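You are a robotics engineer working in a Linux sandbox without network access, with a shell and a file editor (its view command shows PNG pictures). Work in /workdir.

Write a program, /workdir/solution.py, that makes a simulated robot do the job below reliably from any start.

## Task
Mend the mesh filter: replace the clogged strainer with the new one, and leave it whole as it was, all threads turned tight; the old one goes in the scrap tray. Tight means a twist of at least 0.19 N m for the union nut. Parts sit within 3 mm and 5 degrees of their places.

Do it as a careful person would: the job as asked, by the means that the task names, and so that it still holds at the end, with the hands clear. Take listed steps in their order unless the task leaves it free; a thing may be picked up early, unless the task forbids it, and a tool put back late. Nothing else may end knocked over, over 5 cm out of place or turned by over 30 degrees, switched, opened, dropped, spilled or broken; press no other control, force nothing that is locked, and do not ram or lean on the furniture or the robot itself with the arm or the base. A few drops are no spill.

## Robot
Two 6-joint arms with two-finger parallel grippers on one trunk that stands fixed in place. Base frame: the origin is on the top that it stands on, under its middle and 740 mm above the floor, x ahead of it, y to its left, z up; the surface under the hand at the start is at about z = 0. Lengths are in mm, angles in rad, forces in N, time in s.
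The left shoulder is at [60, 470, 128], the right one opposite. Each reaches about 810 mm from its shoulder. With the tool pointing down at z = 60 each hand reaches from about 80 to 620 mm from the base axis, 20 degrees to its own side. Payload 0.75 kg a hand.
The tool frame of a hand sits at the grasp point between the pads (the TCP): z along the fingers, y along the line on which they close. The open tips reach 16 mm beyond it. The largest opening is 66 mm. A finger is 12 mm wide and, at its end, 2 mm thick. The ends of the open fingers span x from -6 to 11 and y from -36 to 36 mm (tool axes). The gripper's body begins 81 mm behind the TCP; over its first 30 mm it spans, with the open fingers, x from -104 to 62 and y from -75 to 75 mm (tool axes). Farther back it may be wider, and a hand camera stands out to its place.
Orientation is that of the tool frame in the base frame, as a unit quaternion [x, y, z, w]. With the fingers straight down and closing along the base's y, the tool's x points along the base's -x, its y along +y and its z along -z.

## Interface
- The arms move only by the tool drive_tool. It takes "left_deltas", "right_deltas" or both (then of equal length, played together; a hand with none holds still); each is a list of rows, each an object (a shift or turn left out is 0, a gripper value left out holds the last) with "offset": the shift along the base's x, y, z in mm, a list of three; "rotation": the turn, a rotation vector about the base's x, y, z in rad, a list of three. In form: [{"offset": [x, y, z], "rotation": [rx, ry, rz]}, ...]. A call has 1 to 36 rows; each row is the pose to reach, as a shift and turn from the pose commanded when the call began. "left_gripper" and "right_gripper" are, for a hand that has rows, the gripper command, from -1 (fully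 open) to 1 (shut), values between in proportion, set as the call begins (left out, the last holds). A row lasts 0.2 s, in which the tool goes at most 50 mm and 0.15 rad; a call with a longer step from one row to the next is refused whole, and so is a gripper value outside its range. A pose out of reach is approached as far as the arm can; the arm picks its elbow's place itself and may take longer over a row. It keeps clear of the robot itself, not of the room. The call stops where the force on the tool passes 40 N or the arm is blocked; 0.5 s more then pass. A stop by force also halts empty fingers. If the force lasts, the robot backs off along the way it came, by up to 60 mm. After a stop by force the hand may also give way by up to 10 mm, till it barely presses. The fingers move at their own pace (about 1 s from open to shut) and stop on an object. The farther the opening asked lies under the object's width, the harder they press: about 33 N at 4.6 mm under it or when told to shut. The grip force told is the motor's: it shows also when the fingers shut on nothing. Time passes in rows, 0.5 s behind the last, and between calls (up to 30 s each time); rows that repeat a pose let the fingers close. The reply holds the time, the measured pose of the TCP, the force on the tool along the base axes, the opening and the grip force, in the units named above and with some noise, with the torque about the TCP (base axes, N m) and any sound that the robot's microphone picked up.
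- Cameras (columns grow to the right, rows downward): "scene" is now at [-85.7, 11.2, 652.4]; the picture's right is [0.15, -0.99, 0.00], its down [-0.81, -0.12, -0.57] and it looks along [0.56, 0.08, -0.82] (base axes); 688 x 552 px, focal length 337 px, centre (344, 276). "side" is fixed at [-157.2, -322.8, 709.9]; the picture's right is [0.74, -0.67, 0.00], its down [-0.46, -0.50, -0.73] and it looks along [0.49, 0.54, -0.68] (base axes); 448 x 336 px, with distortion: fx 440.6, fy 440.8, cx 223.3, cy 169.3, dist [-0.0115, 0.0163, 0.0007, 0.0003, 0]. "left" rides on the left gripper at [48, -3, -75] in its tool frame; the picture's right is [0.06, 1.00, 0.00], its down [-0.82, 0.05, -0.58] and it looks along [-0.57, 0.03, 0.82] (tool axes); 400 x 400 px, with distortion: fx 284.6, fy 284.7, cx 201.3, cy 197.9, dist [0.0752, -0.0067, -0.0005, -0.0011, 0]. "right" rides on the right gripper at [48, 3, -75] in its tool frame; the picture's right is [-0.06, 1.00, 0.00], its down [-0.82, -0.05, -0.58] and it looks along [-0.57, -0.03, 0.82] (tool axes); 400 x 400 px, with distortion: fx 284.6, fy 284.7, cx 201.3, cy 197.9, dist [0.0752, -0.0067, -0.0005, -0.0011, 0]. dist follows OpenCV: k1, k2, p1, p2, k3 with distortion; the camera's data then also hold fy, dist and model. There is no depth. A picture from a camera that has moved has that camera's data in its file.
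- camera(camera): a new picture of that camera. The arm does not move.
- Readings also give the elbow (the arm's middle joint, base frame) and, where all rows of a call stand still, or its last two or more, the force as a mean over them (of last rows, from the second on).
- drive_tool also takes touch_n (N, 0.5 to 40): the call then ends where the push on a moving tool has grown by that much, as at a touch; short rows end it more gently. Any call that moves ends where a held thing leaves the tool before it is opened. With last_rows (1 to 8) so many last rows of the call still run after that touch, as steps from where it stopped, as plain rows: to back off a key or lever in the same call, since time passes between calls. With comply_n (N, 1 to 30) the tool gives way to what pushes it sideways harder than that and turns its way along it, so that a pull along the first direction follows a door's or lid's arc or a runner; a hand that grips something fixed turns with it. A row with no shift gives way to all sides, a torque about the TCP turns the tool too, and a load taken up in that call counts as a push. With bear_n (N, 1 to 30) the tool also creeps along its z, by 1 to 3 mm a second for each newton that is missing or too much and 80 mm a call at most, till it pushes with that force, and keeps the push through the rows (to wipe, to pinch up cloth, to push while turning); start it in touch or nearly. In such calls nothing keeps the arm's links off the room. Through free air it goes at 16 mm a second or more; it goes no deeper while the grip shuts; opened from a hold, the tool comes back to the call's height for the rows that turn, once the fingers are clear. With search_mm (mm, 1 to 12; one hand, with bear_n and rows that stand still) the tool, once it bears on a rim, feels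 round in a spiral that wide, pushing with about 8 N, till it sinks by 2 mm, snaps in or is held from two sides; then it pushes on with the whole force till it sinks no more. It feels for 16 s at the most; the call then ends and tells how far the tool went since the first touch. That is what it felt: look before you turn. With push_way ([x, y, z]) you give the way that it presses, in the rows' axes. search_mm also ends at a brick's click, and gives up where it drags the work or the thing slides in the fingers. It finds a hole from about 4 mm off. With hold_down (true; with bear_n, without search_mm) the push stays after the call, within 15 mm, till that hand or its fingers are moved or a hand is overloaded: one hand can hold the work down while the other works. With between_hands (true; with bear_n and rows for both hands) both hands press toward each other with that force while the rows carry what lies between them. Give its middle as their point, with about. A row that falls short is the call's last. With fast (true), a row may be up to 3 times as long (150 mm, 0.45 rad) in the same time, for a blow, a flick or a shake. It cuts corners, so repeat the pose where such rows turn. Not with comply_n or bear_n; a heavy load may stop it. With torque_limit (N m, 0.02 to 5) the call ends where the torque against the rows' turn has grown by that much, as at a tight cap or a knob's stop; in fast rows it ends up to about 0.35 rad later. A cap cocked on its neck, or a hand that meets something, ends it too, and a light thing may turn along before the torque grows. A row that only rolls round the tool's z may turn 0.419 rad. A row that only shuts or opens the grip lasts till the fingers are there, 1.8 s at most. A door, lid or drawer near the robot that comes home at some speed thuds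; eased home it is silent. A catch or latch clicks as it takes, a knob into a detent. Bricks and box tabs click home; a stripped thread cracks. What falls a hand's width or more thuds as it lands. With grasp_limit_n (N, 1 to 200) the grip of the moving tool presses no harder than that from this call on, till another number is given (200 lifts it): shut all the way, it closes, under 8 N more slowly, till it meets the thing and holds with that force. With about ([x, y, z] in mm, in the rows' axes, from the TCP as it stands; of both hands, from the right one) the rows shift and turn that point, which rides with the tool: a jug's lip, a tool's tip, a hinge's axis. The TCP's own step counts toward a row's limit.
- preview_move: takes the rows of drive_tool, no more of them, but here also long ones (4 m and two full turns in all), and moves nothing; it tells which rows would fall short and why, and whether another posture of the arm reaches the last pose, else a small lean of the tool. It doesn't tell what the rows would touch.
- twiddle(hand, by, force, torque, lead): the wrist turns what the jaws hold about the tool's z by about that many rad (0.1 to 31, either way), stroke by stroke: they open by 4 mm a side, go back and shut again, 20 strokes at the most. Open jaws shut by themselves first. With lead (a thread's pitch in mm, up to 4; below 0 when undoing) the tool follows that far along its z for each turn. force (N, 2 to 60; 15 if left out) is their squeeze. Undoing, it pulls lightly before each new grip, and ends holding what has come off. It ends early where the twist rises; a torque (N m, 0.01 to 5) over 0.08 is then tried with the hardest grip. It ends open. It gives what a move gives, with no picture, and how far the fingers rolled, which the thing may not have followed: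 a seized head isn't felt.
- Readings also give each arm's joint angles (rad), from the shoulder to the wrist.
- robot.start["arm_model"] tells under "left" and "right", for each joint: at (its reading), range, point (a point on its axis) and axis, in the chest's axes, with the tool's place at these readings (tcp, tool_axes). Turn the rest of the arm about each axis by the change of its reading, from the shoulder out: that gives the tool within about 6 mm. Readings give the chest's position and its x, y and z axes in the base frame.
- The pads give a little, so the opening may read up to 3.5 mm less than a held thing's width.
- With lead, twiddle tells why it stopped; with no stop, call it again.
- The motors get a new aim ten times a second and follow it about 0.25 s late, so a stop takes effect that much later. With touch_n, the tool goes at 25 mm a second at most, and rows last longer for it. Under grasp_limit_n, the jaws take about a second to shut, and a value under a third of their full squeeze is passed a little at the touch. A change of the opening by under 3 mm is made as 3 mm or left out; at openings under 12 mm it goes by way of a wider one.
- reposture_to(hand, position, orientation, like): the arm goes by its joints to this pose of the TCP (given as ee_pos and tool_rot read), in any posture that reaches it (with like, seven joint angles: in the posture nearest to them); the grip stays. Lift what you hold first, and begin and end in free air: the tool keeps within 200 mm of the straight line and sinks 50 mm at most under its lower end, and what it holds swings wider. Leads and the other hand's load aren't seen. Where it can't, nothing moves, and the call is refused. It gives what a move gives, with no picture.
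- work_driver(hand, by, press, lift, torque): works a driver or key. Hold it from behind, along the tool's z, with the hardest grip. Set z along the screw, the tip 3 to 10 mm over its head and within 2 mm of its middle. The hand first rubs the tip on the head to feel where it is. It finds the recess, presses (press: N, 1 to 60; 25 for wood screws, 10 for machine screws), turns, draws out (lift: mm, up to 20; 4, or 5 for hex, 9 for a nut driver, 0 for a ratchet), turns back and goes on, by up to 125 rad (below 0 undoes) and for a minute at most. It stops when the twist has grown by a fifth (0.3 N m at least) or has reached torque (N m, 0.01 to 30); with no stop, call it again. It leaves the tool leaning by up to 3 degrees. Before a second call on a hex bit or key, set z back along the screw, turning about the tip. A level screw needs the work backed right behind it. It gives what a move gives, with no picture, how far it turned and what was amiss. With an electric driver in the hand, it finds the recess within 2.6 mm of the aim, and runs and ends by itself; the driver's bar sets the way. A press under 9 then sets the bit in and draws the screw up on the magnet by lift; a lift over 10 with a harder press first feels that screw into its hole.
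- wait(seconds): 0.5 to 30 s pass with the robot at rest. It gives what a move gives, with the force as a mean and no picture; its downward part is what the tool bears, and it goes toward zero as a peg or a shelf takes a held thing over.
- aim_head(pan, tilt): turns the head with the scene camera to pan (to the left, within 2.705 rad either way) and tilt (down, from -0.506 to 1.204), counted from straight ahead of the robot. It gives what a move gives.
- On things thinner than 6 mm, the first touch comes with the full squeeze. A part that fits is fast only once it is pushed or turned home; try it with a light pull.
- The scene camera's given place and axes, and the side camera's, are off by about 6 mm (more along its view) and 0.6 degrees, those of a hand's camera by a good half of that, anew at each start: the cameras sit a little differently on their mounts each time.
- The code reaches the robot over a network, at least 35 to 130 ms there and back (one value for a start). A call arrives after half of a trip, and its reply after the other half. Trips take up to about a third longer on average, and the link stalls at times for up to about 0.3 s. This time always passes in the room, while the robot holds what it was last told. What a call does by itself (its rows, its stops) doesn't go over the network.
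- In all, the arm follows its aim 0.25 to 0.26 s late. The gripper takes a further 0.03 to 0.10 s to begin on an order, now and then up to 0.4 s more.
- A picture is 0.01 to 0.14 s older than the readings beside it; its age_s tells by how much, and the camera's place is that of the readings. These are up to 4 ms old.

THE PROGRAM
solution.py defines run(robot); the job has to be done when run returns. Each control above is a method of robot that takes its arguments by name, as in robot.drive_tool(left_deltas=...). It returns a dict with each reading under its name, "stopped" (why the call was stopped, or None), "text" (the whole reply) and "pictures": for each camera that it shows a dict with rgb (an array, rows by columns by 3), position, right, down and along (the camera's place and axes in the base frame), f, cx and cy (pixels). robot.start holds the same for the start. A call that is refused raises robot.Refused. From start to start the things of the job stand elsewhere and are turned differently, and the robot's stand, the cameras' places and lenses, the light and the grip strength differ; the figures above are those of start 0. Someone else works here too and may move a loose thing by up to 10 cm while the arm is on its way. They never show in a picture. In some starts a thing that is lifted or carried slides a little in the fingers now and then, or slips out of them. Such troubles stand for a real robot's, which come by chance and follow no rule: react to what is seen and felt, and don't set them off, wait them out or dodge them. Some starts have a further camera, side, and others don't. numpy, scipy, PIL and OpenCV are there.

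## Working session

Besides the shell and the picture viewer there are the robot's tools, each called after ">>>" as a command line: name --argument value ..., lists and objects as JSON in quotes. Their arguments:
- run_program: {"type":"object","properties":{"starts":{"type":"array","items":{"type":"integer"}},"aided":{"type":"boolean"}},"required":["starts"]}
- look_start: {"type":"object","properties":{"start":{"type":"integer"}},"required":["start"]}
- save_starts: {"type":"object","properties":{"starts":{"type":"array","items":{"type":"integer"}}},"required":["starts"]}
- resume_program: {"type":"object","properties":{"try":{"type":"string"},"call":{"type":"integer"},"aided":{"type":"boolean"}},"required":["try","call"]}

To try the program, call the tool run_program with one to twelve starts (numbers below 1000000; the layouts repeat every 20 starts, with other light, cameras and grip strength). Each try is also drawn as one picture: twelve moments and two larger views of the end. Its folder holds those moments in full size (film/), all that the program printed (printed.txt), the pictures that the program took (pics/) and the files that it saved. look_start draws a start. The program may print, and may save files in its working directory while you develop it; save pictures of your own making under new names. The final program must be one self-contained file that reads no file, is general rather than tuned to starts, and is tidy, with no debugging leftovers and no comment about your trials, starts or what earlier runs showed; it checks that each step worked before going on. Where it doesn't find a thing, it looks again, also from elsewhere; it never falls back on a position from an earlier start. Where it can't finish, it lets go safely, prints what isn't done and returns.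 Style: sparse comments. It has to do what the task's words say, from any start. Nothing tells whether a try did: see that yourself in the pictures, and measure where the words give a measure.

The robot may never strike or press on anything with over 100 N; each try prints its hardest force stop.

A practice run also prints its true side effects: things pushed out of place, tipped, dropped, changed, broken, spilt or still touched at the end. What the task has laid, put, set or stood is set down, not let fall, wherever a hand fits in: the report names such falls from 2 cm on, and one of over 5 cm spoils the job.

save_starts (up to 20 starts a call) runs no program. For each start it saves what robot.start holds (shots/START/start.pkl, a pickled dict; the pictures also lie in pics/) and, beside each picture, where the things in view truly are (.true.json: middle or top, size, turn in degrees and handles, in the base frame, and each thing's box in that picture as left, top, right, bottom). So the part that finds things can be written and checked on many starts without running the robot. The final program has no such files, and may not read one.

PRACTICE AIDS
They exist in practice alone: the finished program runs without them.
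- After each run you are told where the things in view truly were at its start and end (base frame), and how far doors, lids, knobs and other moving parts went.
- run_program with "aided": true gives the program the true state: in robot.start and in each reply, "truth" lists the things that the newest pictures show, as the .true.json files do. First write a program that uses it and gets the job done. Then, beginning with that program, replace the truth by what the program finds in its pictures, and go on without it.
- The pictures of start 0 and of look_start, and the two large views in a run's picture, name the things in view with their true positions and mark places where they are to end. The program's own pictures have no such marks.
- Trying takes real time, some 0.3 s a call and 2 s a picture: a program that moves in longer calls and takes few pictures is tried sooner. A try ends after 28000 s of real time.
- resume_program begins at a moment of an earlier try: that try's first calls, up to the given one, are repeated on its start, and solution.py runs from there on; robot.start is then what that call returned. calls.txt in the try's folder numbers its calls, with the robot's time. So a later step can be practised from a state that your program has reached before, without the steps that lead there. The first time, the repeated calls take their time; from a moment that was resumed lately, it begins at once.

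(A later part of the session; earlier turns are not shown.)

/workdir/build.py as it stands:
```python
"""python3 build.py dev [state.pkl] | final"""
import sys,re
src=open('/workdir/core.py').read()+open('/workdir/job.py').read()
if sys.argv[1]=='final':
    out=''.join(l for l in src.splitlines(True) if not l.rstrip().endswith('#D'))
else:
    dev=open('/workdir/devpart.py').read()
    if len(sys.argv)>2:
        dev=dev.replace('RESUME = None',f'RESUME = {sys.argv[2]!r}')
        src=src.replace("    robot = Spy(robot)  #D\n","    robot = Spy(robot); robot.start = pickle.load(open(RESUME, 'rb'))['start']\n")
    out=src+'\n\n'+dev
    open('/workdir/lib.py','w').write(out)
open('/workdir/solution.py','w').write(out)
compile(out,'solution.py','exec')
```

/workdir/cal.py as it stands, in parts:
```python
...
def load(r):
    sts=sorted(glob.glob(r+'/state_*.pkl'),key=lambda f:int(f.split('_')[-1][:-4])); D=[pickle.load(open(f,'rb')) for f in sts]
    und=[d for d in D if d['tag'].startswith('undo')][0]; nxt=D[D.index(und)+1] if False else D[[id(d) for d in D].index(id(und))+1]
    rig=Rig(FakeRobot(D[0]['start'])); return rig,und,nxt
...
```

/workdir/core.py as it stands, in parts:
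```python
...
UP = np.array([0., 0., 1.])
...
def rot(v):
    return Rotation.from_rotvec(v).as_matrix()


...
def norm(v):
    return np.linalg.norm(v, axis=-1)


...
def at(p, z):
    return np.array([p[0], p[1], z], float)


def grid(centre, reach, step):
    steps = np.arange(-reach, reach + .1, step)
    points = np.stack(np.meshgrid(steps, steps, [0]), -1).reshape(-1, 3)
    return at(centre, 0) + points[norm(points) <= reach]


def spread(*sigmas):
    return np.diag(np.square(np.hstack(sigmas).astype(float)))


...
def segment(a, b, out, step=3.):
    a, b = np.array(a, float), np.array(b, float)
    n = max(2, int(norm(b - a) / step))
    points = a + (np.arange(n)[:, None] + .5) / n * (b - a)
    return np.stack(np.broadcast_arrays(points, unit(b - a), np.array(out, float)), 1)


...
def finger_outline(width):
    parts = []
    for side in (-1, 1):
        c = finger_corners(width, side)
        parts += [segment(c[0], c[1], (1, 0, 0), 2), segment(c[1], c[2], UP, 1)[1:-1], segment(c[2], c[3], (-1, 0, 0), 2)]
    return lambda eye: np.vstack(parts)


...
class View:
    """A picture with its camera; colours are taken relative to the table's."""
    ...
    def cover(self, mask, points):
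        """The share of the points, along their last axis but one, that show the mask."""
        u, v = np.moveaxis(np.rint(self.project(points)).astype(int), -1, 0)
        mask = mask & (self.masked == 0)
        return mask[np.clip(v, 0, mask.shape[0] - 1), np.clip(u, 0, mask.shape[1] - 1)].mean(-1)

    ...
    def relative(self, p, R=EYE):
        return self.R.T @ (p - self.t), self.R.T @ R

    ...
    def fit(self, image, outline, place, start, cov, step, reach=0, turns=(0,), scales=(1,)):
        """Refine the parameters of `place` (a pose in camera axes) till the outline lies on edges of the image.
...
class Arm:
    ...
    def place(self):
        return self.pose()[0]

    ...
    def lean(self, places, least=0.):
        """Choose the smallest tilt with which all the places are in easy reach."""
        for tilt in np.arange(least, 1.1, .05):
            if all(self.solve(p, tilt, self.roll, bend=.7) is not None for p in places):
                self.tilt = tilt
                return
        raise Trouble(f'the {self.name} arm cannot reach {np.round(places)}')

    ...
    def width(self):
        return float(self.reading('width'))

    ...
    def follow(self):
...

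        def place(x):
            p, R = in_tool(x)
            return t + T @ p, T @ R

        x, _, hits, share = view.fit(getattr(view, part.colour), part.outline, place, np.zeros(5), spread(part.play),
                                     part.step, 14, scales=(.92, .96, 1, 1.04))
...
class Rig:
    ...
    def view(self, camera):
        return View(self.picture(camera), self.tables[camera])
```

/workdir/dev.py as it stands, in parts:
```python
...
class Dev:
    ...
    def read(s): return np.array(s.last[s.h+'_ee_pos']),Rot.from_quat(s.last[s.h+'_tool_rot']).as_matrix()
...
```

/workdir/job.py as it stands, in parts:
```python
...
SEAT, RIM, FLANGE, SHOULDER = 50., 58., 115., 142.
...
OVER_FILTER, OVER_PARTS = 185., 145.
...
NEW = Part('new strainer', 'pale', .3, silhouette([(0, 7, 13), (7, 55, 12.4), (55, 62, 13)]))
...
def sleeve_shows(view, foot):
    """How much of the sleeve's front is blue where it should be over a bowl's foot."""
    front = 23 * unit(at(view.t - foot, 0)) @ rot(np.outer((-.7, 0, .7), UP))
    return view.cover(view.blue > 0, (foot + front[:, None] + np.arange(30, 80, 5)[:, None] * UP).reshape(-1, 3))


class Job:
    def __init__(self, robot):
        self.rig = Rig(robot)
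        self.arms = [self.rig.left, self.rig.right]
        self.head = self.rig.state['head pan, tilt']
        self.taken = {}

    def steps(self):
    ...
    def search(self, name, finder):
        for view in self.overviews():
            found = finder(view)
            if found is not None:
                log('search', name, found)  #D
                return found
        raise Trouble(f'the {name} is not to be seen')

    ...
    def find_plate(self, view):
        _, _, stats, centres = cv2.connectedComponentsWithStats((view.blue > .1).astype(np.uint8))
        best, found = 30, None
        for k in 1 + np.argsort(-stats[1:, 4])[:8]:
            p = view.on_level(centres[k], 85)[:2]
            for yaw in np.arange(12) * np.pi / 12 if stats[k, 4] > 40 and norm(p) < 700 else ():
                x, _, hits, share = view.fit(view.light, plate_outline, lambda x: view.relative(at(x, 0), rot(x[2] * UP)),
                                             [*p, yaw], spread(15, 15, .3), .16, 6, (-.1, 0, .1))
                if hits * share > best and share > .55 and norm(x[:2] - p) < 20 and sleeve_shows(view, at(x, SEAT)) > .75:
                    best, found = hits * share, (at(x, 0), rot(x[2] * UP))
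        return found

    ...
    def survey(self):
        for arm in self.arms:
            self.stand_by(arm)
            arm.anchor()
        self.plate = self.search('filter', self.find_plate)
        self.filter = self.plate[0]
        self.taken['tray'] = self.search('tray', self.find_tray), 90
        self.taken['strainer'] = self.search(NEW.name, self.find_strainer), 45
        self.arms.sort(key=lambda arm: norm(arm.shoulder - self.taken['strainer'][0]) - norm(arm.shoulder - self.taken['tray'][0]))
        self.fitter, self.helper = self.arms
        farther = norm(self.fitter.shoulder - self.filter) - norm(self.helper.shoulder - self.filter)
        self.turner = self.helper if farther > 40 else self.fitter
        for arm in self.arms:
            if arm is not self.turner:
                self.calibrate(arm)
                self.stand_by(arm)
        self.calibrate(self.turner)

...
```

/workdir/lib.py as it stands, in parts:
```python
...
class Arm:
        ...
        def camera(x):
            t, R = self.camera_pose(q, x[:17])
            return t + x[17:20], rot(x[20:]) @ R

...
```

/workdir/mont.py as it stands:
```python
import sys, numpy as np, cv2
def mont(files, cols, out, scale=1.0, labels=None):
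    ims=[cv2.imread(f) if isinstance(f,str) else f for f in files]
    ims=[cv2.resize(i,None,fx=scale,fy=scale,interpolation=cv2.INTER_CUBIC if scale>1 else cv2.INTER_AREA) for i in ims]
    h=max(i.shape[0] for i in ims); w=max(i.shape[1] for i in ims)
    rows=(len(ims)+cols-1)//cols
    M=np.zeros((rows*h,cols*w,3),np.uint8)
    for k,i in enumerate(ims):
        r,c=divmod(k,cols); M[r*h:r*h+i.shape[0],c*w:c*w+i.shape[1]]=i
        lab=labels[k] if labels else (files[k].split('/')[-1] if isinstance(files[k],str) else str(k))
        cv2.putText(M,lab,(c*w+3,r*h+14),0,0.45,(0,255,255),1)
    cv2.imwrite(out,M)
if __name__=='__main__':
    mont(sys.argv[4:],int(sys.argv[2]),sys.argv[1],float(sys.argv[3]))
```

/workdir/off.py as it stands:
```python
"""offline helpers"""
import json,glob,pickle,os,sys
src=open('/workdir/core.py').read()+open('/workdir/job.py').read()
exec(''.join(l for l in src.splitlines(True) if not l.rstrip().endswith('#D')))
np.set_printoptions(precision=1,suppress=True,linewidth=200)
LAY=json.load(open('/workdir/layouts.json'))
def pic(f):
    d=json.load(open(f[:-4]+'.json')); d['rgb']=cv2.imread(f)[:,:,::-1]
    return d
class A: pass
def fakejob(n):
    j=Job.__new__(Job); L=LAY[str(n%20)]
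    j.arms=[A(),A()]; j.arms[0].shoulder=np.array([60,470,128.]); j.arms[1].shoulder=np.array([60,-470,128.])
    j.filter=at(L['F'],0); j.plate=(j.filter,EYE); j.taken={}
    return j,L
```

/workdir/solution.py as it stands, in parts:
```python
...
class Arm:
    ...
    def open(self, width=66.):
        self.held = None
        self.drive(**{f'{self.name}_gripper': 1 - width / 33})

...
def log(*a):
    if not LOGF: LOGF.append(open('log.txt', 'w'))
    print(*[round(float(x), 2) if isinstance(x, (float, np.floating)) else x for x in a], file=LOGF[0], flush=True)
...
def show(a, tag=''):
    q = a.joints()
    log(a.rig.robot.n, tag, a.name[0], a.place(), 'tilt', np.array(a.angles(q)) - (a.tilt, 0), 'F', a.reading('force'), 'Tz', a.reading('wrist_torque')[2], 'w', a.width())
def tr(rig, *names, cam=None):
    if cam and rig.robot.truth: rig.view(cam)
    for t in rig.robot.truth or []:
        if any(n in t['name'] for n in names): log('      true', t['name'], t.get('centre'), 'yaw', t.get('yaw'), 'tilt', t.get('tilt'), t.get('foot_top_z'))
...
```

>>> resume_program --try "029_start619" --call 261 --aided true

```text
start 619: the program ran to its end; ended at 509 s after 73 calls; force stops 0; side effects: none; picture: runs/030_start619/film.png
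truly, at the start (base frame, mm): new strainer middle [251.0, -251.0, 31.0], turned 76.0 degrees; swirl plug middle [280.0, -100.0, 117.0], turned -90.0 degrees; filter bowl middle [280.0, -100.0, 103.0], turned -90.0 degrees; light guard sleeve middle [280.0, -100.0, 99.0], turned -90.0 degrees; union nut middle [280.0, -100.0, 57.0], turned -90.0 degrees; sieve scrap top [274.0, 147.0, 4.0], turned -94.0 degrees; filter leaflet middle [463.0, -78.0, 133.0], turned -86.0 degrees
truly, at the end (base frame, mm): new strainer middle [280.0, -100.0, 81.0], turned 87.0 degrees; swirl plug middle [280.0, -101.0, 117.0], turned -88.0 degrees; filter bowl middle [280.0, -100.0, 103.0], turned -59.0 degrees; light guard sleeve middle [280.0, -100.0, 99.0], turned -165.0 degrees; union nut middle [280.0, -100.0, 57.0], turned -165.0 degrees; clogged strainer middle [291.0, 146.0, 17.0], turned -146.0 degrees; sieve scrap top [273.0, 147.0, 4.0], turned -94.0 degrees; scrap tray middle [273.0, 147.0, 15.0], turned -94.0 degrees; filter leaflet middle [463.0, -78.0, 133.0], turned -86.0 degrees
```

```bash
cd /workdir && sed -n '/torque grew/,$p' runs/030_start619/log.txt | sed 's/  */ /g' | cut -c1-200; grep "out of reach" runs/029_*/log.txt runs/028_*/log.txt | cut -c1-330
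```

```text
 # 299 drive_tool stopped in row 30 (right hand): the torque grew by the amount asked; the commanded pose is now the measured one
299 turned r [280.76 -99.32 76.86] tilt [-0. 1.33] F [-2.1 -1.4 -0.8] Tz -0.21 w 56.3
305 press 6 r [ 282.47 -100.93 80.36] tilt [-0. -0.] F [-0.1 0.1 1.6] Tz -0.05 w 66.1
306 press 8 r [ 282.07 -100.85 76.95] tilt [-0. -0.] F [1.8 3.6 7.9] Tz -0.02 w 66.1
307 nut r [281.39 -99.87 76.88] tilt [-0. -0.] F [ 2.5 3. 11.1] Tz 0.02 w 56.3
 twist 0.34 0.01 56.3
 true union nut [280.0, -100.0, 57.0] yaw -161.0 tilt 0 [48.0, 66.0]
 twist 0.36 0.03 56.3
 true union nut [280.0, -100.0, 57.0] yaw -161.0 tilt 0 [48.0, 66.0]
 twist 0.4 0.05 56.0
 true union nut [280.0, -100.0, 57.0] yaw -161.0 tilt 0 [48.0, 66.0]
 twist 0.39 0.08 56.0
 true union nut [280.0, -100.0, 57.0] yaw -162.0 tilt 0 [48.0, 66.0]
 twist 0.41 0.09 56.0
 true union nut [280.0, -100.0, 57.0] yaw -162.0 tilt 0 [48.0, 66.0]
 twist 0.42 0.12 56.0
 true union nut [280.0, -100.0, 57.0] yaw -164.0 tilt 0 [48.0, 66.0]
 twist 0.46 0.15 56.0
 true union nut [280.0, -100.0, 57.0] yaw -165.0 tilt 0 [48.0, 66.0]
 twist 0.5 0.16 56.0
 true union nut [280.0, -100.0, 57.0] yaw -166.0 tilt 0 [48.0, 66.0]
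 twist 0.54 0.19 56.0
 true union nut [280.0, -100.0, 57.0] yaw -166.0 tilt 0 [48.0, 66.0]
 twist 0.58 0.2 56.0
 true union nut [280.0, -100.0, 57.0] yaw -166.0 tilt 0 [48.0, 66.0]
turned 19.24
 plate 39 0.97 [-0.08 0.12 0.12]
 outline bowl [ 281.72 -101.36 48.74] moved [ 0.07 -1.19 -1.26] 39 0.85
 true filter bowl [280.0, -100.0, 103.0] yaw -59.0 tilt 0 [50.0, 156.0]
 true light guard sleeve [280.0, -100.0, 99.0] yaw -165.0 tilt 0 [66.0, 132.0]
 true union nut [280.0, -100.0, 57.0] yaw -165.0 tilt 0 [48.0, 66.0]
===== end call 334 time 508.8 real 176
runs/029_start619/log.txt:   # 309 drive_tool right hand out of reach, approached as far as the arm can: row 1 (row 1: the arm can't take that pose from this posture; short by 0.0 mm and 0.052 rad)
runs/028_start518/log.txt:   # 311 drive_tool left hand out of reach, approached as far as the arm can: row 1 (row 1: the arm can't take that pose from this posture; short by 0.0 mm and 0.07 rad)
```

```bash
cd /workdir && python3 build.py final && wc -l solution.py && awk 'length>120{print FILENAME": "FNR": "length}' solution.py; grep -n "#" solution.py; python3 - <<'E'
import ast,re,collections
src=open('/workdir/solution.py').read(); t=ast.parse(src)
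names=collections.Counter(re.findall(r'[A-Za-z_]\w*',src))
for n in ast.walk(t):
    if isinstance(n,(ast.FunctionDef,ast.ClassDef)) and names[n.name]<2: print('unused def',n.name)
    if isinstance(n,ast.Attribute) and isinstance(n.ctx,ast.Store) and names[n.attr]<2: print('unused attr',n.attr)
    if isinstance(n,ast.FunctionDef):
        st={x.id for x in ast.walk(n) if isinstance(x,ast.Name) and isinstance(x.ctx,ast.Store)}|{a.arg for a in n.args.args}
        ld={x.id for x in ast.walk(n) if isinstance(x,ast.Name) and isinstance(x.ctx,ast.Load)}
        if st-ld-{'_','self'}: print(n.name,'unused',st-ld-{'_','self'})
for n in t.body:
    if isinstance(n,ast.Assign):
        for x in ast.walk(n.targets[0]):
            if isinstance(x,ast.Name) and names[x.id]<2: print('unused const',x.id)
for w in ('log(','show(','keepview','tr(self','Spy','open(\'','pickle','truth'): print(w, src.count(w))
E
```

```text
1149 solution.py
solution.py: 129: 122
solution.py: 704: 122
solution.py: 706: 122
solution.py: 745: 127
solution.py: 969: 131
solution.py: 1037: 123
13:TIP = np.array([3.8, 0, 15.5])  # middle of the fingers' ends, in tool axes
55:# Outlines are arrays of rows (point, tangent, outward direction) in the thing's own frame.
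297:    # errors of the joint readings, the camera's mount (turn, shift) and the arm's foot (shift, lean)
318:        self.adrift = True  # the pose that the robot takes as commanded may differ from `command`
623:# Heights over the table when the filter is whole, and sizes of its parts.
626:ON_NIPPLE = 77.  # height of the TCP when the palm rests on the bowl's nipple
628:TIGHT = .33  # N m over the wrist's friction
631:# How a part shows: colour, contrast of its outline, the outline over its foot, and its play in the fingers.
665:    # Looking
771:    # Moving
794:        # The first views were matched with a rough model, so all are matched again, backwards.
878:    # The union nut
911:        # Shutting draws the hand toward the axis, also where it has met the sleeve for the nut.
959:    # The steps. Each can be begun again after a trouble.
1129:        # The sleeve rides on the nut, and so shows how far down its thread the nut is.
look unused {'hits'}
log( 0
show( 0
keepview 0
tr(self 1
Spy 0
open(' 0
pickle 0
truth 0
```

```bash
cd /workdir && cat > t26.py <<'E'
from off import *
out=[]
for r in sorted(glob.glob('runs/02[6789]_*')):
    try: V=pickle.load(open(r+'/views.pkl','rb'))
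    except Exception as e: continue
    for d in V:
        if d['tag']!='scrapped': continue
        v=View.__new__(View); v.R=d['R']; v.t=d['t']; v.focal=d['focal']; v.centre=d['centre']; v.dist=d['dist']; v.masked=d['masked']
        rr,g,b=d['rgb'].astype(np.float32).transpose(2,0,1); grey=b>1.35*rr+.05
        tray=d['more'][0]
        out.append((round(float(v.cover(~grey,grid(tray,35,4)+17*UP)),2),r[5:]))
print(sorted(out)[:8],sorted(out)[-3:],len(out))
E
python3 t26.py; grep -h "^floor" runs/02[6789]_*/log.txt | awk '{printf "%.1f\n", $2/$3}' | sort -n | head -5 | tr '\n' ' '; for n in 129 704 706 745 969 1037; do sed -n ${n}p solution.py; done; grep -n "hits" core.py
```

```text
[(0.34, '028_start514'), (0.35, '028_start511'), (0.36, '027_start407'), (0.37, '026_start314'), (0.37, '027_start405'), (0.37, '028_start516'), (0.38, '026_start305'), (0.38, '028_start406')] [(0.44, '027_start402'), (0.44, '028_start504'), (0.44, '029_start600')] 46
2.5 2.6 2.7 2.9 3.0         parts += [segment(c[0], c[1], (1, 0, 0), 2), segment(c[1], c[2], UP, 1)[1:-1], segment(c[2], c[3], (-1, 0, 0), 2)]
                x, _, hits, share = view.fit(view.light, plate_outline, lambda x: view.relative(at(x, 0), rot(x[2] * UP)),
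                if hits * share > best and share > .55 and norm(x[:2] - p) < 20 and sleeve_shows(view, at(x, SEAT)) > .75:
        x, _, hits, share = view.fit(getattr(view, part.colour), part.outline, view.relative, p, spread(*sigmas), part.step, 8)
        self.arms.sort(key=lambda arm: norm(arm.shoulder - self.taken['strainer'][0]) - norm(arm.shoulder - self.taken['tray'][0]))
            arm.lean([at(self.filter, OVER_PARTS + 80), at(spot, 300), at(self.taken['strainer'][0], OVER_PARTS + 80)], .2)
287:        hits = int((abs(r) < .9).sum())
288:        return x, np.linalg.inv(info), hits, hits / seen.sum()
555:            x, cov, hits, share = view.fit(dark, finger_outline(self.width()), self.in_camera, self.error, self.cov,
557:            log('   fingers', hits, share)  #D
583:        x, _, hits, share = view.fit(getattr(view, part.colour), part.outline, place, np.zeros(5), spread(part.play),
585:        followed(self, view, x, in_tool(x)[0], hits, share)  #D
586:        if hits > 18 and share > .45:
602:        x, cov, hits, share = view.fit(view.light, plate_outline, place, np.pad(self.error, (0, 6)), cov, .16, *sweep)
603:        log('   plate', hits, share, self.true_pose(q, x[:17])[0] - self.true_pose(q, self.error)[0])  #D
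604:        if hits < 45 or share < .6:
```

```bash
cd /workdir && python3 - <<'E'
def rep(s,a,b):
    assert s.count(a)==1,(a,s.count(a)); return s.replace(a,b)
s=open('core.py').read()
s=rep(s,"""        parts += [segment(c[0], c[1], (1, 0, 0), 2), segment(c[1], c[2], UP, 1)[1:-1], segment(c[2], c[3], (-1, 0, 0), 2)]""",
"""        parts += [segment(c[0], c[1], (1, 0, 0), 2), segment(c[1], c[2], UP, 1)[1:-1],
                  segment(c[2], c[3], (-1, 0, 0), 2)]""")
s=rep(s,"x, cov, hits, share = view.fit(dark, finger_outline(self.width()), self.in_camera, self.error, self.cov,\n                                           .3,","x, cov, _, share = view.fit(dark, finger_outline(self.width()), self.in_camera, self.error, self.cov,\n                                        .3,")
s=rep(s,"log('   fingers', hits, share)","log('   fingers', _, share)")
open('core.py','w').write(s)
s=open('job.py').read()
s=rep(s,"""        _, _, stats, centres = cv2.connectedComponentsWithStats((view.blue > .1).astype(np.uint8))
""","""        def place(x):
            return view.relative(at(x, 0), rot(x[2] * UP))

        _, _, stats, centres = cv2.connectedComponentsWithStats((view.blue > .1).astype(np.uint8))
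""")
s=rep(s,"""                x, _, hits, share = view.fit(view.light, plate_outline, lambda x: view.relative(at(x, 0), rot(x[2] * UP)),
                                             [*p, yaw], spread(15, 15, .3), .16, 6, (-.1, 0, .1))
                if hits * share > best and share > .55 and norm(x[:2] - p) < 20 and sleeve_shows(view, at(x, SEAT)) > .75:
""","""                x, _, hits, share = view.fit(view.light, plate_outline, place, [*p, yaw], spread(15, 15, .3),
                                             .16, 6, (-.1, 0, .1))
                likely = share > .55 and norm(x[:2] - p) < 20 and sleeve_shows(view, at(x, SEAT)) > .75
                if likely and hits * share > best:
""")
s=rep(s,"""        x, _, hits, share = view.fit(getattr(view, part.colour), part.outline, view.relative, p, spread(*sigmas), part.step, 8)
""","""        image = getattr(view, part.colour)
        x, _, hits, share = view.fit(image, part.outline, view.relative, p, spread(*sigmas), part.step, 8)
""")
s=rep(s,"""        self.taken['tray'] = self.search('tray', self.find_tray), 90
        self.taken['strainer'] = self.search(NEW.name, self.find_strainer), 45
        self.arms.sort(key=lambda arm: norm(arm.shoulder - self.taken['strainer'][0]) - norm(arm.shoulder - self.taken['tray'][0]))
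""","""        tray, strainer = self.search('tray', self.find_tray), self.search(NEW.name, self.find_strainer)
        self.taken = {'tray': (tray, 90), 'strainer': (strainer, 45)}
        self.arms.sort(key=lambda arm: norm(arm.shoulder - strainer) - norm(arm.shoulder - tray))
""")
s=rep(s,"""            arm.lean([at(self.filter, OVER_PARTS + 80), at(spot, 300), at(self.taken['strainer'][0], OVER_PARTS + 80)], .2)
""","""            arm.lean([at(spot, 300)] + [at(p, OVER_PARTS + 80) for p in (self.filter, self.taken['strainer'][0])], .2)
""")
s=rep(s,"        self.taken = {}\n","        self.taken = {}  # where loose things were last seen, and the room they take\n")
open('job.py','w').write(s)
E
python3 build.py final && awk 'length>120{print FILENAME": "FNR": "length}' solution.py; cp solution.py solution_final_v2.py; md5sum solution.py
```

```text
111e24afbe21750f06a056e7927bd048  solution.py
```

>>> run_program --starts '[731240,58821,402962,916383,27744,650105,139566,884827,305248,771909,493330,218651]'

```text
start 731240: the program ran to its end; ended at 511 s after 308 calls; force stops 0; side effects: none; picture: runs/031_start731240/film.png
truly, at the start (base frame, mm): new strainer middle [319.0, -149.0, 31.0], turned -41.0 degrees; swirl plug middle [330.0, 0.0, 117.0], turned -90.0 degrees; filter bowl middle [330.0, 0.0, 103.0], turned -90.0 degrees; light guard sleeve middle [330.0, 0.0, 99.0], turned -90.0 degrees; union nut middle [330.0, 0.0, 57.0], turned -90.0 degrees; sieve scrap top [289.0, 256.0, 4.0], turned -100.0 degrees; scrap tray middle [289.0, 256.0, 15.0], turned -100.0 degrees; filter leaflet middle [535.0, 89.0, 133.0], turned -89.0 degrees
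truly, at the end (base frame, mm): new strainer middle [330.0, 0.0, 81.0], turned -31.0 degrees; swirl plug middle [330.0, 0.0, 117.0], turned -85.0 degrees; filter bowl middle [330.0, 0.0, 103.0], turned -37.0 degrees; light guard sleeve middle [330.0, 0.0, 99.0], turned 62.0 degrees; union nut middle [330.0, 0.0, 57.0], turned 59.0 degrees; clogged strainer middle [291.0, 253.0, 17.0], turned 47.0 degrees; sieve scrap top [289.0, 256.0, 4.0], turned -100.0 degrees; scrap tray middle [289.0, 256.0, 15.0], turned -100.0 degrees; filter leaflet middle [535.0, 89.0, 133.0], turned -89.0 degrees

start 58821: the program ran to its end; ended at 460 s after 297 calls; force stops 0; side effects: none; picture: runs/031_start58821/film.png
truly, at the start (base frame, mm): new strainer middle [191.0, -180.0, 31.0], turned 148.0 degrees; swirl plug middle [280.0, -100.0, 117.0], turned -90.0 degrees; filter bowl middle [280.0, -100.0, 103.0], turned -90.0 degrees; light guard sleeve middle [280.0, -100.0, 99.0], turned -90.0 degrees; union nut middle [280.0, -100.0, 57.0], turned -90.0 degrees; sieve scrap top [256.0, 201.0, 4.0], turned -101.0 degrees; filter leaflet middle [446.0, -183.0, 133.0], turned -91.0 degrees; scrap tray middle [256.0, 201.0, 15.0], turned -101.0 degrees
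truly, at the end (base frame, mm): new strainer middle [280.0, -100.0, 81.0], turned 142.0 degrees; swirl plug middle [279.0, -100.0, 117.0], turned -90.0 degrees; filter bowl middle [281.0, -100.0, 103.0], turned 4.0 degrees; light guard sleeve middle [280.0, -100.0, 99.0], turned 128.0 degrees; union nut middle [280.0, -100.0, 57.0], turned 123.0 degrees; clogged strainer middle [257.0, 204.0, 17.0], turned -145.0 degrees; sieve scrap top [261.0, 204.0, 4.0], turned -101.0 degrees; filter leaflet middle [446.0, -183.0, 133.0], turned -91.0 degrees; scrap tray middle [261.0, 204.0, 15.0], turned -101.0 degrees

start 402962: the program ran to its end; ended at 493 s after 300 calls; force stops 0; side effects: none; picture: runs/031_start402962/film.png
truly, at the start (base frame, mm): new strainer middle [261.0, -160.0, 31.0], turned 100.0 degrees; swirl plug middle [330.0, 0.0, 117.0], turned -90.0 degrees; filter bowl middle [330.0, 0.0, 103.0], turned -90.0 degrees; light guard sleeve middle [330.0, 0.0, 99.0], turned -90.0 degrees; union nut middle [330.0, 0.0, 57.0], turned -90.0 degrees; sieve scrap top [361.0, 263.0, 4.0], turned -64.0 degrees; scrap tray middle [361.0, 263.0, 15.0], turned -64.0 degrees; filter leaflet middle [605.0, -9.0, 133.0], turned -96.0 degrees
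truly, at the end (base frame, mm): new strainer middle [330.0, 0.0, 81.0], turned 105.0 degrees; swirl plug middle [330.0, -1.0, 117.0], turned -89.0 degrees; filter bowl middle [330.0, -1.0, 103.0], turned 170.0 degrees; light guard sleeve middle [330.0, 0.0, 99.0], turned -174.0 degrees; union nut middle [330.0, 0.0, 57.0], turned -179.0 degrees; clogged strainer middle [355.0, 258.0, 17.0], turned 55.0 degrees; sieve scrap top [361.0, 263.0, 4.0], turned -64.0 degrees; scrap tray middle [361.0, 263.0, 15.0], turned -64.0 degrees

start 916383: the program ran to its end; ended at 475 s after 301 calls; force stops 0; side effects: none; picture: runs/031_start916383/film.png
truly, at the start (base frame, mm): new strainer middle [392.0, -83.0, 31.0], turned -17.0 degrees; swirl plug middle [280.0, -150.0, 117.0], turned -90.0 degrees; filter bowl middle [280.0, -150.0, 103.0], turned -90.0 degrees; light guard sleeve middle [280.0, -150.0, 99.0], turned -90.0 degrees; union nut middle [280.0, -150.0, 57.0], turned -90.0 degrees; sieve scrap top [158.0, 96.0, 4.0], turned -107.0 degrees; filter leaflet middle [559.0, -234.0, 133.0], turned -101.0 degrees
truly, at the end (base frame, mm): new strainer middle [280.0, -150.0, 81.0], turned -11.0 degrees; swirl plug middle [279.0, -151.0, 117.0], turned -90.0 degrees; filter bowl middle [280.0, -151.0, 103.0], turned -146.0 degrees; light guard sleeve middle [280.0, -150.0, 99.0], turned -160.0 degrees; union nut middle [280.0, -150.0, 57.0], turned -160.0 degrees; clogged strainer middle [156.0, 89.0, 17.0], turned 16.0 degrees; sieve scrap top [158.0, 96.0, 4.0], turned -107.0 degrees; filter leaflet middle [559.0, -234.0, 133.0], turned -101.0 degrees; scrap tray middle [158.0, 96.0, 15.0], turned -107.0 degrees

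start 27744: the program ran to its end; ended at 503 s after 308 calls; force stops 0; side effects: none; picture: runs/031_start27744/film.png
truly, at the start (base frame, mm): new strainer middle [411.0, -201.0, 31.0], turned 175.0 degrees; swirl plug middle [330.0, 0.0, 117.0], turned -90.0 degrees; filter bowl middle [330.0, 0.0, 103.0], turned -90.0 degrees; light guard sleeve middle [330.0, 0.0, 99.0], turned -90.0 degrees; union nut middle [330.0, 0.0, 57.0], turned -90.0 degrees; sieve scrap top [266.0, 202.0, 4.0], turned -110.0 degrees; scrap tray middle [266.0, 202.0, 15.0], turned -110.0 degrees; filter leaflet middle [557.0, 110.0, 133.0], turned -76.0 degrees
truly, at the end (base frame, mm): new strainer middle [330.0, 0.0, 81.0], turned -161.0 degrees; swirl plug middle [329.0, -1.0, 117.0], turned -88.0 degrees; filter bowl middle [330.0, -1.0, 103.0], turned -138.0 degrees; light guard sleeve middle [330.0, -1.0, 99.0], turned 22.0 degrees; union nut middle [330.0, 0.0, 57.0], turned 15.0 degrees; clogged strainer middle [259.0, 191.0, 17.0], turned 37.0 degrees; sieve scrap top [267.0, 202.0, 4.0], turned -110.0 degrees; scrap tray middle [267.0, 202.0, 15.0], turned -110.0 degrees; filter leaflet middle [557.0, 110.0, 133.0], turned -76.0 degrees

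start 650105: the program ran to its end; ended at 492 s after 310 calls; force stops 0; side effects: none; picture: runs/031_start650105/film.png
truly, at the start (base frame, mm): new strainer middle [62.0, -125.0, 31.0], turned -17.0 degrees; swirl plug middle [230.0, -100.0, 117.0], turned -90.0 degrees; filter bowl middle [230.0, -100.0, 103.0], turned -90.0 degrees; light guard sleeve middle [230.0, -100.0, 99.0], turned -90.0 degrees; union nut middle [230.0, -100.0, 57.0], turned -90.0 degrees; sieve scrap top [104.0, 156.0, 4.0], turned -58.0 degrees; filter leaflet middle [403.0, -31.0, 133.0], turned -88.0 degrees
truly, at the end (base frame, mm): new strainer middle [230.0, -100.0, 81.0], turned -41.0 degrees; swirl plug middle [230.0, -100.0, 117.0], turned -83.0 degrees; filter bowl middle [230.0, -100.0, 103.0], turned -138.0 degrees; light guard sleeve middle [230.0, -101.0, 99.0], turned -173.0 degrees; union nut middle [230.0, -100.0, 57.0], turned -177.0 degrees; clogged strainer middle [111.0, 151.0, 17.0], turned -171.0 degrees; sieve scrap top [105.0, 156.0, 4.0], turned -58.0 degrees; filter leaflet middle [403.0, -31.0, 133.0], turned -88.0 degrees; scrap tray middle [105.0, 156.0, 15.0], turned -58.0 degrees

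start 139566: the program ran to its end; ended at 505 s after 312 calls; force stops 0; side effects: none; picture: runs/031_start139566/film.png
truly, at the start (base frame, mm): new strainer middle [177.0, -134.0, 31.0], turned -177.0 degrees; swirl plug middle [330.0, -50.0, 117.0], turned -90.0 degrees; filter bowl middle [330.0, -50.0, 103.0], turned -90.0 degrees; light guard sleeve middle [330.0, -50.0, 99.0], turned -90.0 degrees; union nut middle [330.0, -50.0, 57.0], turned -90.0 degrees; sieve scrap top [252.0, 170.0, 4.0], turned -95.0 degrees; scrap tray middle [252.0, 170.0, 15.0], turned -95.0 degrees; filter leaflet middle [540.0, 84.0, 133.0], turned -87.0 degrees
truly, at the end (base frame, mm): new strainer middle [330.0, -50.0, 81.0], turned 170.0 degrees; swirl plug middle [330.0, -50.0, 117.0], turned -90.0 degrees; filter bowl middle [329.0, -50.0, 103.0], turned -94.0 degrees; light guard sleeve middle [330.0, -50.0, 99.0], turned -96.0 degrees; union nut middle [330.0, -50.0, 57.0], turned -97.0 degrees; clogged strainer middle [258.0, 170.0, 16.0], turned -147.0 degrees; sieve scrap top [250.0, 169.0, 4.0], turned -95.0 degrees; scrap tray middle [250.0, 169.0, 15.0], turned -95.0 degrees; filter leaflet middle [540.0, 84.0, 133.0], turned -87.0 degrees

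start 884827: the program ran to its end; ended at 503 s after 302 calls; force stops 0; side effects: none; picture: runs/031_start884827/film.png
truly, at the start (base frame, mm): new strainer middle [245.0, -249.0, 31.0], turned -36.0 degrees; swirl plug middle [230.0, 0.0, 117.0], turned -90.0 degrees; filter bowl middle [230.0, 0.0, 103.0], turned -90.0 degrees; light guard sleeve middle [230.0, 0.0, 99.0], turned -90.0 degrees; union nut middle [230.0, 0.0, 57.0], turned -90.0 degrees; sieve scrap top [120.0, 250.0, 4.0], turned -61.0 degrees; filter leaflet middle [442.0, -103.0, 133.0], turned -77.0 degrees; scrap tray middle [120.0, 250.0, 15.0], turned -61.0 degrees
truly, at the end (base frame, mm): new strainer middle [230.0, 0.0, 81.0], turned -16.0 degrees; swirl plug middle [229.0, -1.0, 117.0], turned -91.0 degrees; filter bowl middle [230.0, 0.0, 103.0], turned -36.0 degrees; light guard sleeve middle [230.0, 0.0, 99.0], turned -155.0 degrees; union nut middle [230.0, 0.0, 57.0], turned -158.0 degrees; clogged strainer middle [124.0, 244.0, 17.0], turned -164.0 degrees; sieve scrap top [120.0, 250.0, 4.0], turned -61.0 degrees; scrap tray middle [120.0, 250.0, 15.0], turned -61.0 degrees; filter leaflet middle [442.0, -103.0, 133.0], turned -77.0 degrees

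start 305248: the program crashed; ended at 0 s after 0 calls; force stops 0; side effects: none; picture: runs/031_start305248/film.png
truly, at the start (base frame, mm): new strainer middle [261.0, -362.0, 31.0], turned 15.0 degrees; swirl plug middle [280.0, -150.0, 117.0], turned -90.0 degrees; filter bowl middle [280.0, -150.0, 103.0], turned -90.0 degrees; light guard sleeve middle [280.0, -150.0, 99.0], turned -90.0 degrees; union nut middle [280.0, -150.0, 57.0], turned -90.0 degrees; sieve scrap top [202.0, 108.0, 4.0], turned -87.0 degrees; filter leaflet middle [523.0, -76.0, 133.0], turned -109.0 degrees
truly, at the end (base frame, mm): new strainer middle [261.0, -362.0, 31.0], turned 15.0 degrees; swirl plug middle [280.0, -150.0, 117.0], turned -90.0 degrees; filter bowl middle [280.0, -150.0, 103.0], turned -90.0 degrees; light guard sleeve middle [280.0, -150.0, 99.0], turned -90.0 degrees; union nut middle [280.0, -150.0, 57.0], turned -90.0 degrees; sieve scrap top [202.0, 108.0, 4.0], turned -87.0 degrees; filter leaflet middle [523.0, -76.0, 133.0], turned -109.0 degrees
Traceback (most recent call last):
  File "solution.py", line 1143, in run
    job = Job(robot)
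  File "solution.py", line 650, in __init__
    self.rig = Rig(robot)
               ~~~^^^^^^^
  File "solution.py", line 610, in __init__
    self.tables = {name: table_colour(picture) for name, picture in self.state['pictures'].items()}
                         ~~~~~~~~~~~~^^^^^^^^^
  File "solution.py", line 142, in table_colour
    return np.median(some[warmth > .75 * np.percentile(warmth, 85)], 0)
                                         ~~~~~~~~~~~~~^^^^^^^^^^^^
IndexError: index -1 is out of bounds for axis 0 with size 0

start 771909: the program ran to its end; ended at 459 s after 290 calls; force stops 0; side effects: none; picture: runs/031_start771909/film.png
truly, at the start (base frame, mm): new strainer middle [388.0, -136.0, 31.0], turned -50.0 degrees; swirl plug middle [280.0, -150.0, 117.0], turned -90.0 degrees; filter bowl middle [280.0, -150.0, 103.0], turned -90.0 degrees; light guard sleeve middle [280.0, -150.0, 99.0], turned -90.0 degrees; union nut middle [280.0, -150.0, 57.0], turned -90.0 degrees; sieve scrap top [198.0, 124.0, 4.0], turned -96.0 degrees; filter leaflet middle [563.0, -136.0, 133.0], turned -89.0 degrees
truly, at the end (base frame, mm): new strainer middle [280.0, -150.0, 81.0], turned -41.0 degrees; swirl plug middle [280.0, -150.0, 117.0], turned -90.0 degrees; filter bowl middle [280.0, -150.0, 103.0], turned -33.0 degrees; light guard sleeve middle [280.0, -150.0, 99.0], turned 179.0 degrees; union nut middle [280.0, -150.0, 57.0], turned 176.0 degrees; clogged strainer middle [198.0, 129.0, 17.0], turned -158.0 degrees; sieve scrap top [198.0, 124.0, 4.0], turned -96.0 degrees; filter leaflet middle [563.0, -136.0, 133.0], turned -89.0 degrees; scrap tray middle [198.0, 124.0, 15.0], turned -96.0 degrees

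start 493330: the program ran to its end; ended at 492 s after 310 calls; force stops 0; side effects: none; picture: runs/031_start493330/film.png
truly, at the start (base frame, mm): new strainer middle [405.0, -282.0, 31.0], turned 105.0 degrees; swirl plug middle [330.0, -50.0, 117.0], turned -90.0 degrees; filter bowl middle [330.0, -50.0, 103.0], turned -90.0 degrees; light guard sleeve middle [330.0, -50.0, 99.0], turned -90.0 degrees; union nut middle [330.0, -50.0, 57.0], turned -90.0 degrees; sieve scrap top [367.0, 175.0, 4.0], turned -93.0 degrees; scrap tray middle [367.0, 175.0, 15.0], turned -93.0 degrees; filter leaflet middle [584.0, -58.0, 133.0], turned -100.0 degrees
truly, at the end (base frame, mm): new strainer middle [330.0, -50.0, 81.0], turned 133.0 degrees; swirl plug middle [330.0, -49.0, 117.0], turned -91.0 degrees; filter bowl middle [330.0, -51.0, 103.0], turned -95.0 degrees; light guard sleeve middle [330.0, -50.0, 99.0], turned -166.0 degrees; union nut middle [330.0, -50.0, 57.0], turned -166.0 degrees; clogged strainer middle [365.0, 174.0, 16.0], turned 46.0 degrees; sieve scrap top [366.0, 174.0, 4.0], turned -93.0 degrees; scrap tray middle [366.0, 174.0, 15.0], turned -93.0 degrees

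start 218651: the program ran to its end; ended at 551 s after 331 calls; force stops 0; side effects: none; picture: runs/031_start218651/film.png
truly, at the start (base frame, mm): new strainer middle [418.0, -203.0, 31.0], turned -58.0 degrees; swirl plug middle [330.0, 50.0, 117.0], turned -90.0 degrees; filter bowl middle [330.0, 50.0, 103.0], turned -90.0 degrees; light guard sleeve middle [330.0, 50.0, 99.0], turned -90.0 degrees; union nut middle [330.0, 50.0, 57.0], turned -90.0 degrees; sieve scrap top [208.0, 317.0, 4.0], turned -123.0 degrees; filter leaflet middle [561.0, 61.0, 133.0], turned -88.0 degrees; scrap tray middle [208.0, 317.0, 15.0], turned -123.0 degrees
truly, at the end (base frame, mm): new strainer middle [330.0, 50.0, 81.0], turned -31.0 degrees; swirl plug middle [330.0, 50.0, 117.0], turned -85.0 degrees; filter bowl middle [330.0, 50.0, 103.0], turned -79.0 degrees; light guard sleeve middle [330.0, 50.0, 99.0], turned 180.0 degrees; union nut middle [330.0, 50.0, 57.0], turned 179.0 degrees; clogged strainer middle [213.0, 314.0, 17.0], turned -136.0 degrees; sieve scrap top [208.0, 317.0, 4.0], turned -123.0 degrees; scrap tray middle [208.0, 317.0, 15.0], turned -123.0 degrees; filter leaflet middle [561.0, 61.0, 133.0], turned -88.0 degrees
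```

```bash
cd /workdir && ls runs/031_start305248/pics; python3 mont.py v/c.png 2 1 runs/031_start305248/pics/000_*.png; python3 - <<'E'
import cv2,glob,numpy as np
for f in sorted(glob.glob('/workdir/runs/031_start305248/pics/000_*.png')):
    im=cv2.imread(f)[:,:,::-1].reshape(-1,3); print(f[-14:],np.percentile(im,[5,50,95],axis=0).tolist())
E
```

```text
000_left.json
000_left.png
000_right.json
000_right.png
000_scene.json
000_scene.png
000_side.json
000_side.png
s/000_left.png [[0.0, 0.0, 0.0], [15.0, 10.0, 4.0], [29.0, 29.0, 25.0]]
/000_right.png [[5.0, 4.0, 2.0], [114.0, 81.0, 51.0], [219.0, 206.0, 186.0]]
/000_scene.png [[13.0, 9.0, 6.0], [136.0, 101.0, 71.0], [210.0, 199.0, 182.0]]
s/000_side.png [[9.0, 7.0, 4.0], [116.0, 88.0, 57.0], [226.0, 220.0, 201.0]]
```

View /workdir/v/c.png

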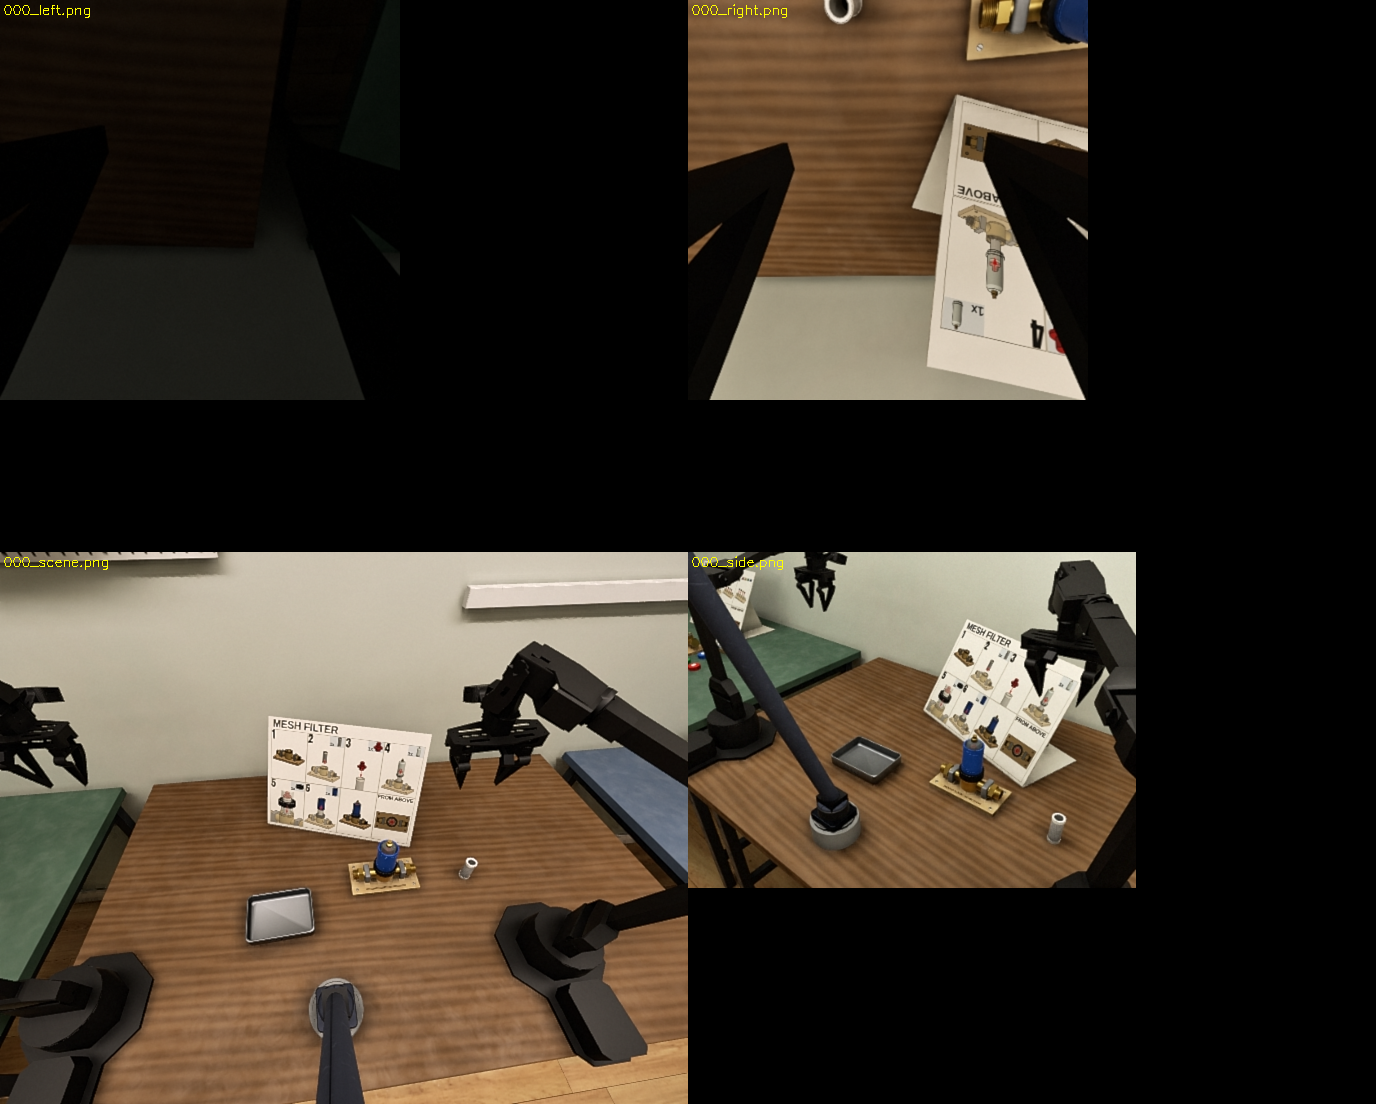

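```bash
cd /workdir && python3 - <<'E'
import cv2,glob,numpy as np,collections
D=collections.defaultdict(list)
for f in sorted(glob.glob('runs/0[23]*/pics/*.png'))+sorted(glob.glob('shots/*/pics/*.png')):
    im=cv2.imread(f)
    g=im.max(2)
    D[f.split('_')[-1][:-4]].append((float(np.percentile(g,90)),float(np.median(g)),float(cv2.Laplacian(cv2.GaussianBlur(g,(0,0),1),cv2.CV_32F).std()/ (g.std()+1)),float((im.min(2)>248).mean()),f))
for k,v in D.items():
    print(k,len(v))
    print('  darkest p90',[(x[0],x[4][5:]) for x in sorted(v)[:6]])
    print('  brightest med',[(x[1],x[4][5:]) for x in sorted(v,key=lambda x:-x[1])[:3]])
    print('  blurriest',[(round(x[2],3),x[4][5:]) for x in sorted(v,key=lambda x:x[2])[:3]], 'median',np.median([x[2] for x in v]).round(3))
    print('  clipped',[(round(x[3],3),x[4][5:]) for x in sorted(v,key=lambda x:-x[3])[:3]])
E
cat runs/031_start305248/pics/000_left.json
cat > solution.py <<'E'
import numpy as np
def run(robot):
    def say(p): print({k: np.percentile(v['rgb'].max(2), [50, 90]).tolist() for k, v in p.items()})
    say(robot.start['pictures'])
    for i in range(3):
        say(robot.camera(camera='left')['pictures'])
    robot.wait(seconds=2)
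    say(robot.camera(camera='left')['pictures'])
    robot.drive_tool(left_deltas=[{'offset': [0, -20 * i, 0]} for i in range(1, 8)])
    say(robot.camera(camera='left')['pictures'])
    raise SystemExit('camera probe only')
E
```

```text
left 998
  darkest p90 [(29.0, '031_start305248/pics/000_left.png'), (97.0, '029_start613/pics/171_left.png'), (109.0, '026_start218/pics/111_left.png'), (112.0, '027_start408/pics/164_left.png'), (113.0, '027_start408/pics/172_left.png'), (114.0, '026_start218/pics/175_left.png')]
  brightest med [(200.0, '025_start202/pics/016_left.png'), (197.0, '027_start401/pics/048_left.png'), (195.0, '025_start202/pics/013_left.png')]
  blurriest [(0.047, '026_start313/pics/000_left.png'), (0.047, '027_start313/pics/000_left.png'), (0.047, '028_start313/pics/000_left.png')] median 0.09
  clipped [(0.247, '027_start406/pics/000_left.png'), (0.247, '028_start406/pics/000_left.png'), (0.246, '026_start319/pics/019_left.png')]
right 2262
  darkest p90 [(102.0, '029_start613/pics/110_right.png'), (103.0, '028_start515/pics/111_right.png'), (105.0, '020_start0/pics/123_right.png'), (106.0, '027_start408/pics/183_right.png'), (106.0, '023_start112/pics/031_right.png'), (107.0, '031_start884827/pics/111_right.png')]
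  brightest med [(189.0, '029_start601/pics/000_right.png'), (181.0, '026_start314/pics/034_right.png'), (178.0, '028_start406/pics/029_right.png')]
  blurriest [(0.049, '024_start877728/pics/000_right.png'), (0.053, '025_start204/pics/218_right.png'), (0.053, '029_start612/pics/113_right.png')] median 0.087
  clipped [(0.139, '024_start470562/pics/000_right.png'), (0.131, '029_start610/pics/000_right.png'), (0.127, '024_start877728/pics/024_right.png')]
scene 1196
  darkest p90 [(163.0, '027_start407/pics/087_scene.png'), (163.0, '027_start407/pics/086_scene.png'), (163.0, '027_start407/pics/088_scene.png'), (163.0, '027_start407/pics/258_scene.png'), (164.0, '031_start916383/pics/090_scene.png'), (164.0, '031_start916383/pics/089_scene.png')]
  brightest med [(201.0, '025_start204/pics/201_scene.png'), (201.0, '025_start204/pics/208_scene.png'), (201.0, '025_start204/pics/215_scene.png')]
  blurriest [(0.089, '023_start112/pics/087_scene.png'), (0.09, '024_start142930/pics/112_scene.png'), (0.09, '025_start142930/pics/115_scene.png')] median 0.118
  clipped [(0.045, '025_start200/pics/162_scene.png'), (0.045, '025_start200/pics/176_scene.png'), (0.045, '025_start200/pics/199_scene.png')]
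side 128
  darkest p90 [(162.0, '024_start604124/pics/000_side.png'), (165.0, '023_start112/pics/000_side.png'), (166.0, '031_start916383/pics/000_side.png'), (172.0, '029_start613/pics/000_side.png'), (174.0, '027_start407/pics/000_side.png'), (174.0, '021_start11/pics/000_side.png')]
  brightest med [(205.0, '/14/pics/000_side.png'), (178.0, '021_start3/pics/000_side.png'), (178.0, '/3/pics/000_side.png')]
  blurriest [(0.109, '027_start408/pics/000_side.png'), (0.115, '023_start104/pics/000_side.png'), (0.115, '024_start993451/pics/000_side.png')] median 0.135
  clipped [(0.114, '029_start610/pics/000_side.png'), (0.047, '025_start200/pics/000_side.png'), (0.043, '/14/pics/000_side.png')]
{"position": [349.6, 468.1, 375.6], "right": [-0.0604, 0.9982, -0.001], "down": [0.8257, 0.0505, 0.5618], "along": [0.5608, 0.0331, -0.8272], "f": 284.6, "cx": 201.3, "cy": 197.9, "fy": 284.7, "dist": [0.0752, -0.0067, -0.0005, -0.0011, 0], "model": "radial", "age_s": 0.04}
```

>>> run_program --starts '[305248]' --aided true

```text
start 305248: the program crashed; ended at 5 s after 7 calls; force stops 0; side effects: none; picture: runs/032_start305248/film.png
truly, at the start (base frame, mm): new strainer middle [261.0, -362.0, 31.0], turned 15.0 degrees; swirl plug middle [280.0, -150.0, 117.0], turned -90.0 degrees; filter bowl middle [280.0, -150.0, 103.0], turned -90.0 degrees; light guard sleeve middle [280.0, -150.0, 99.0], turned -90.0 degrees; union nut middle [280.0, -150.0, 57.0], turned -90.0 degrees; sieve scrap top [202.0, 108.0, 4.0], turned -87.0 degrees; filter leaflet middle [523.0, -76.0, 133.0], turned -109.0 degrees
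truly, at the end (base frame, mm): new strainer middle [261.0, -362.0, 31.0], turned 15.0 degrees; swirl plug middle [280.0, -150.0, 117.0], turned -90.0 degrees; filter bowl middle [280.0, -150.0, 103.0], turned -90.0 degrees; light guard sleeve middle [280.0, -150.0, 99.0], turned -90.0 degrees; union nut middle [280.0, -150.0, 57.0], turned -90.0 degrees; sieve scrap top [202.0, 108.0, 4.0], turned -87.0 degrees; filter leaflet middle [523.0, -76.0, 133.0], turned -109.0 degrees; scrap tray middle [202.0, 108.0, 15.0], turned -87.0 degrees
{'scene': [136.0, 202.0], 'right': [114.0, 207.0], 'left': [16.0, 29.0], 'side': [117.0, 204.0]}
{'left': [15.0, 28.0]}
{'left': [17.0, 30.0]}
{'left': [14.0, 26.0]}
{'left': [15.0, 27.0]}
{'left': [15.0, 26.0]}
camera probe only
```

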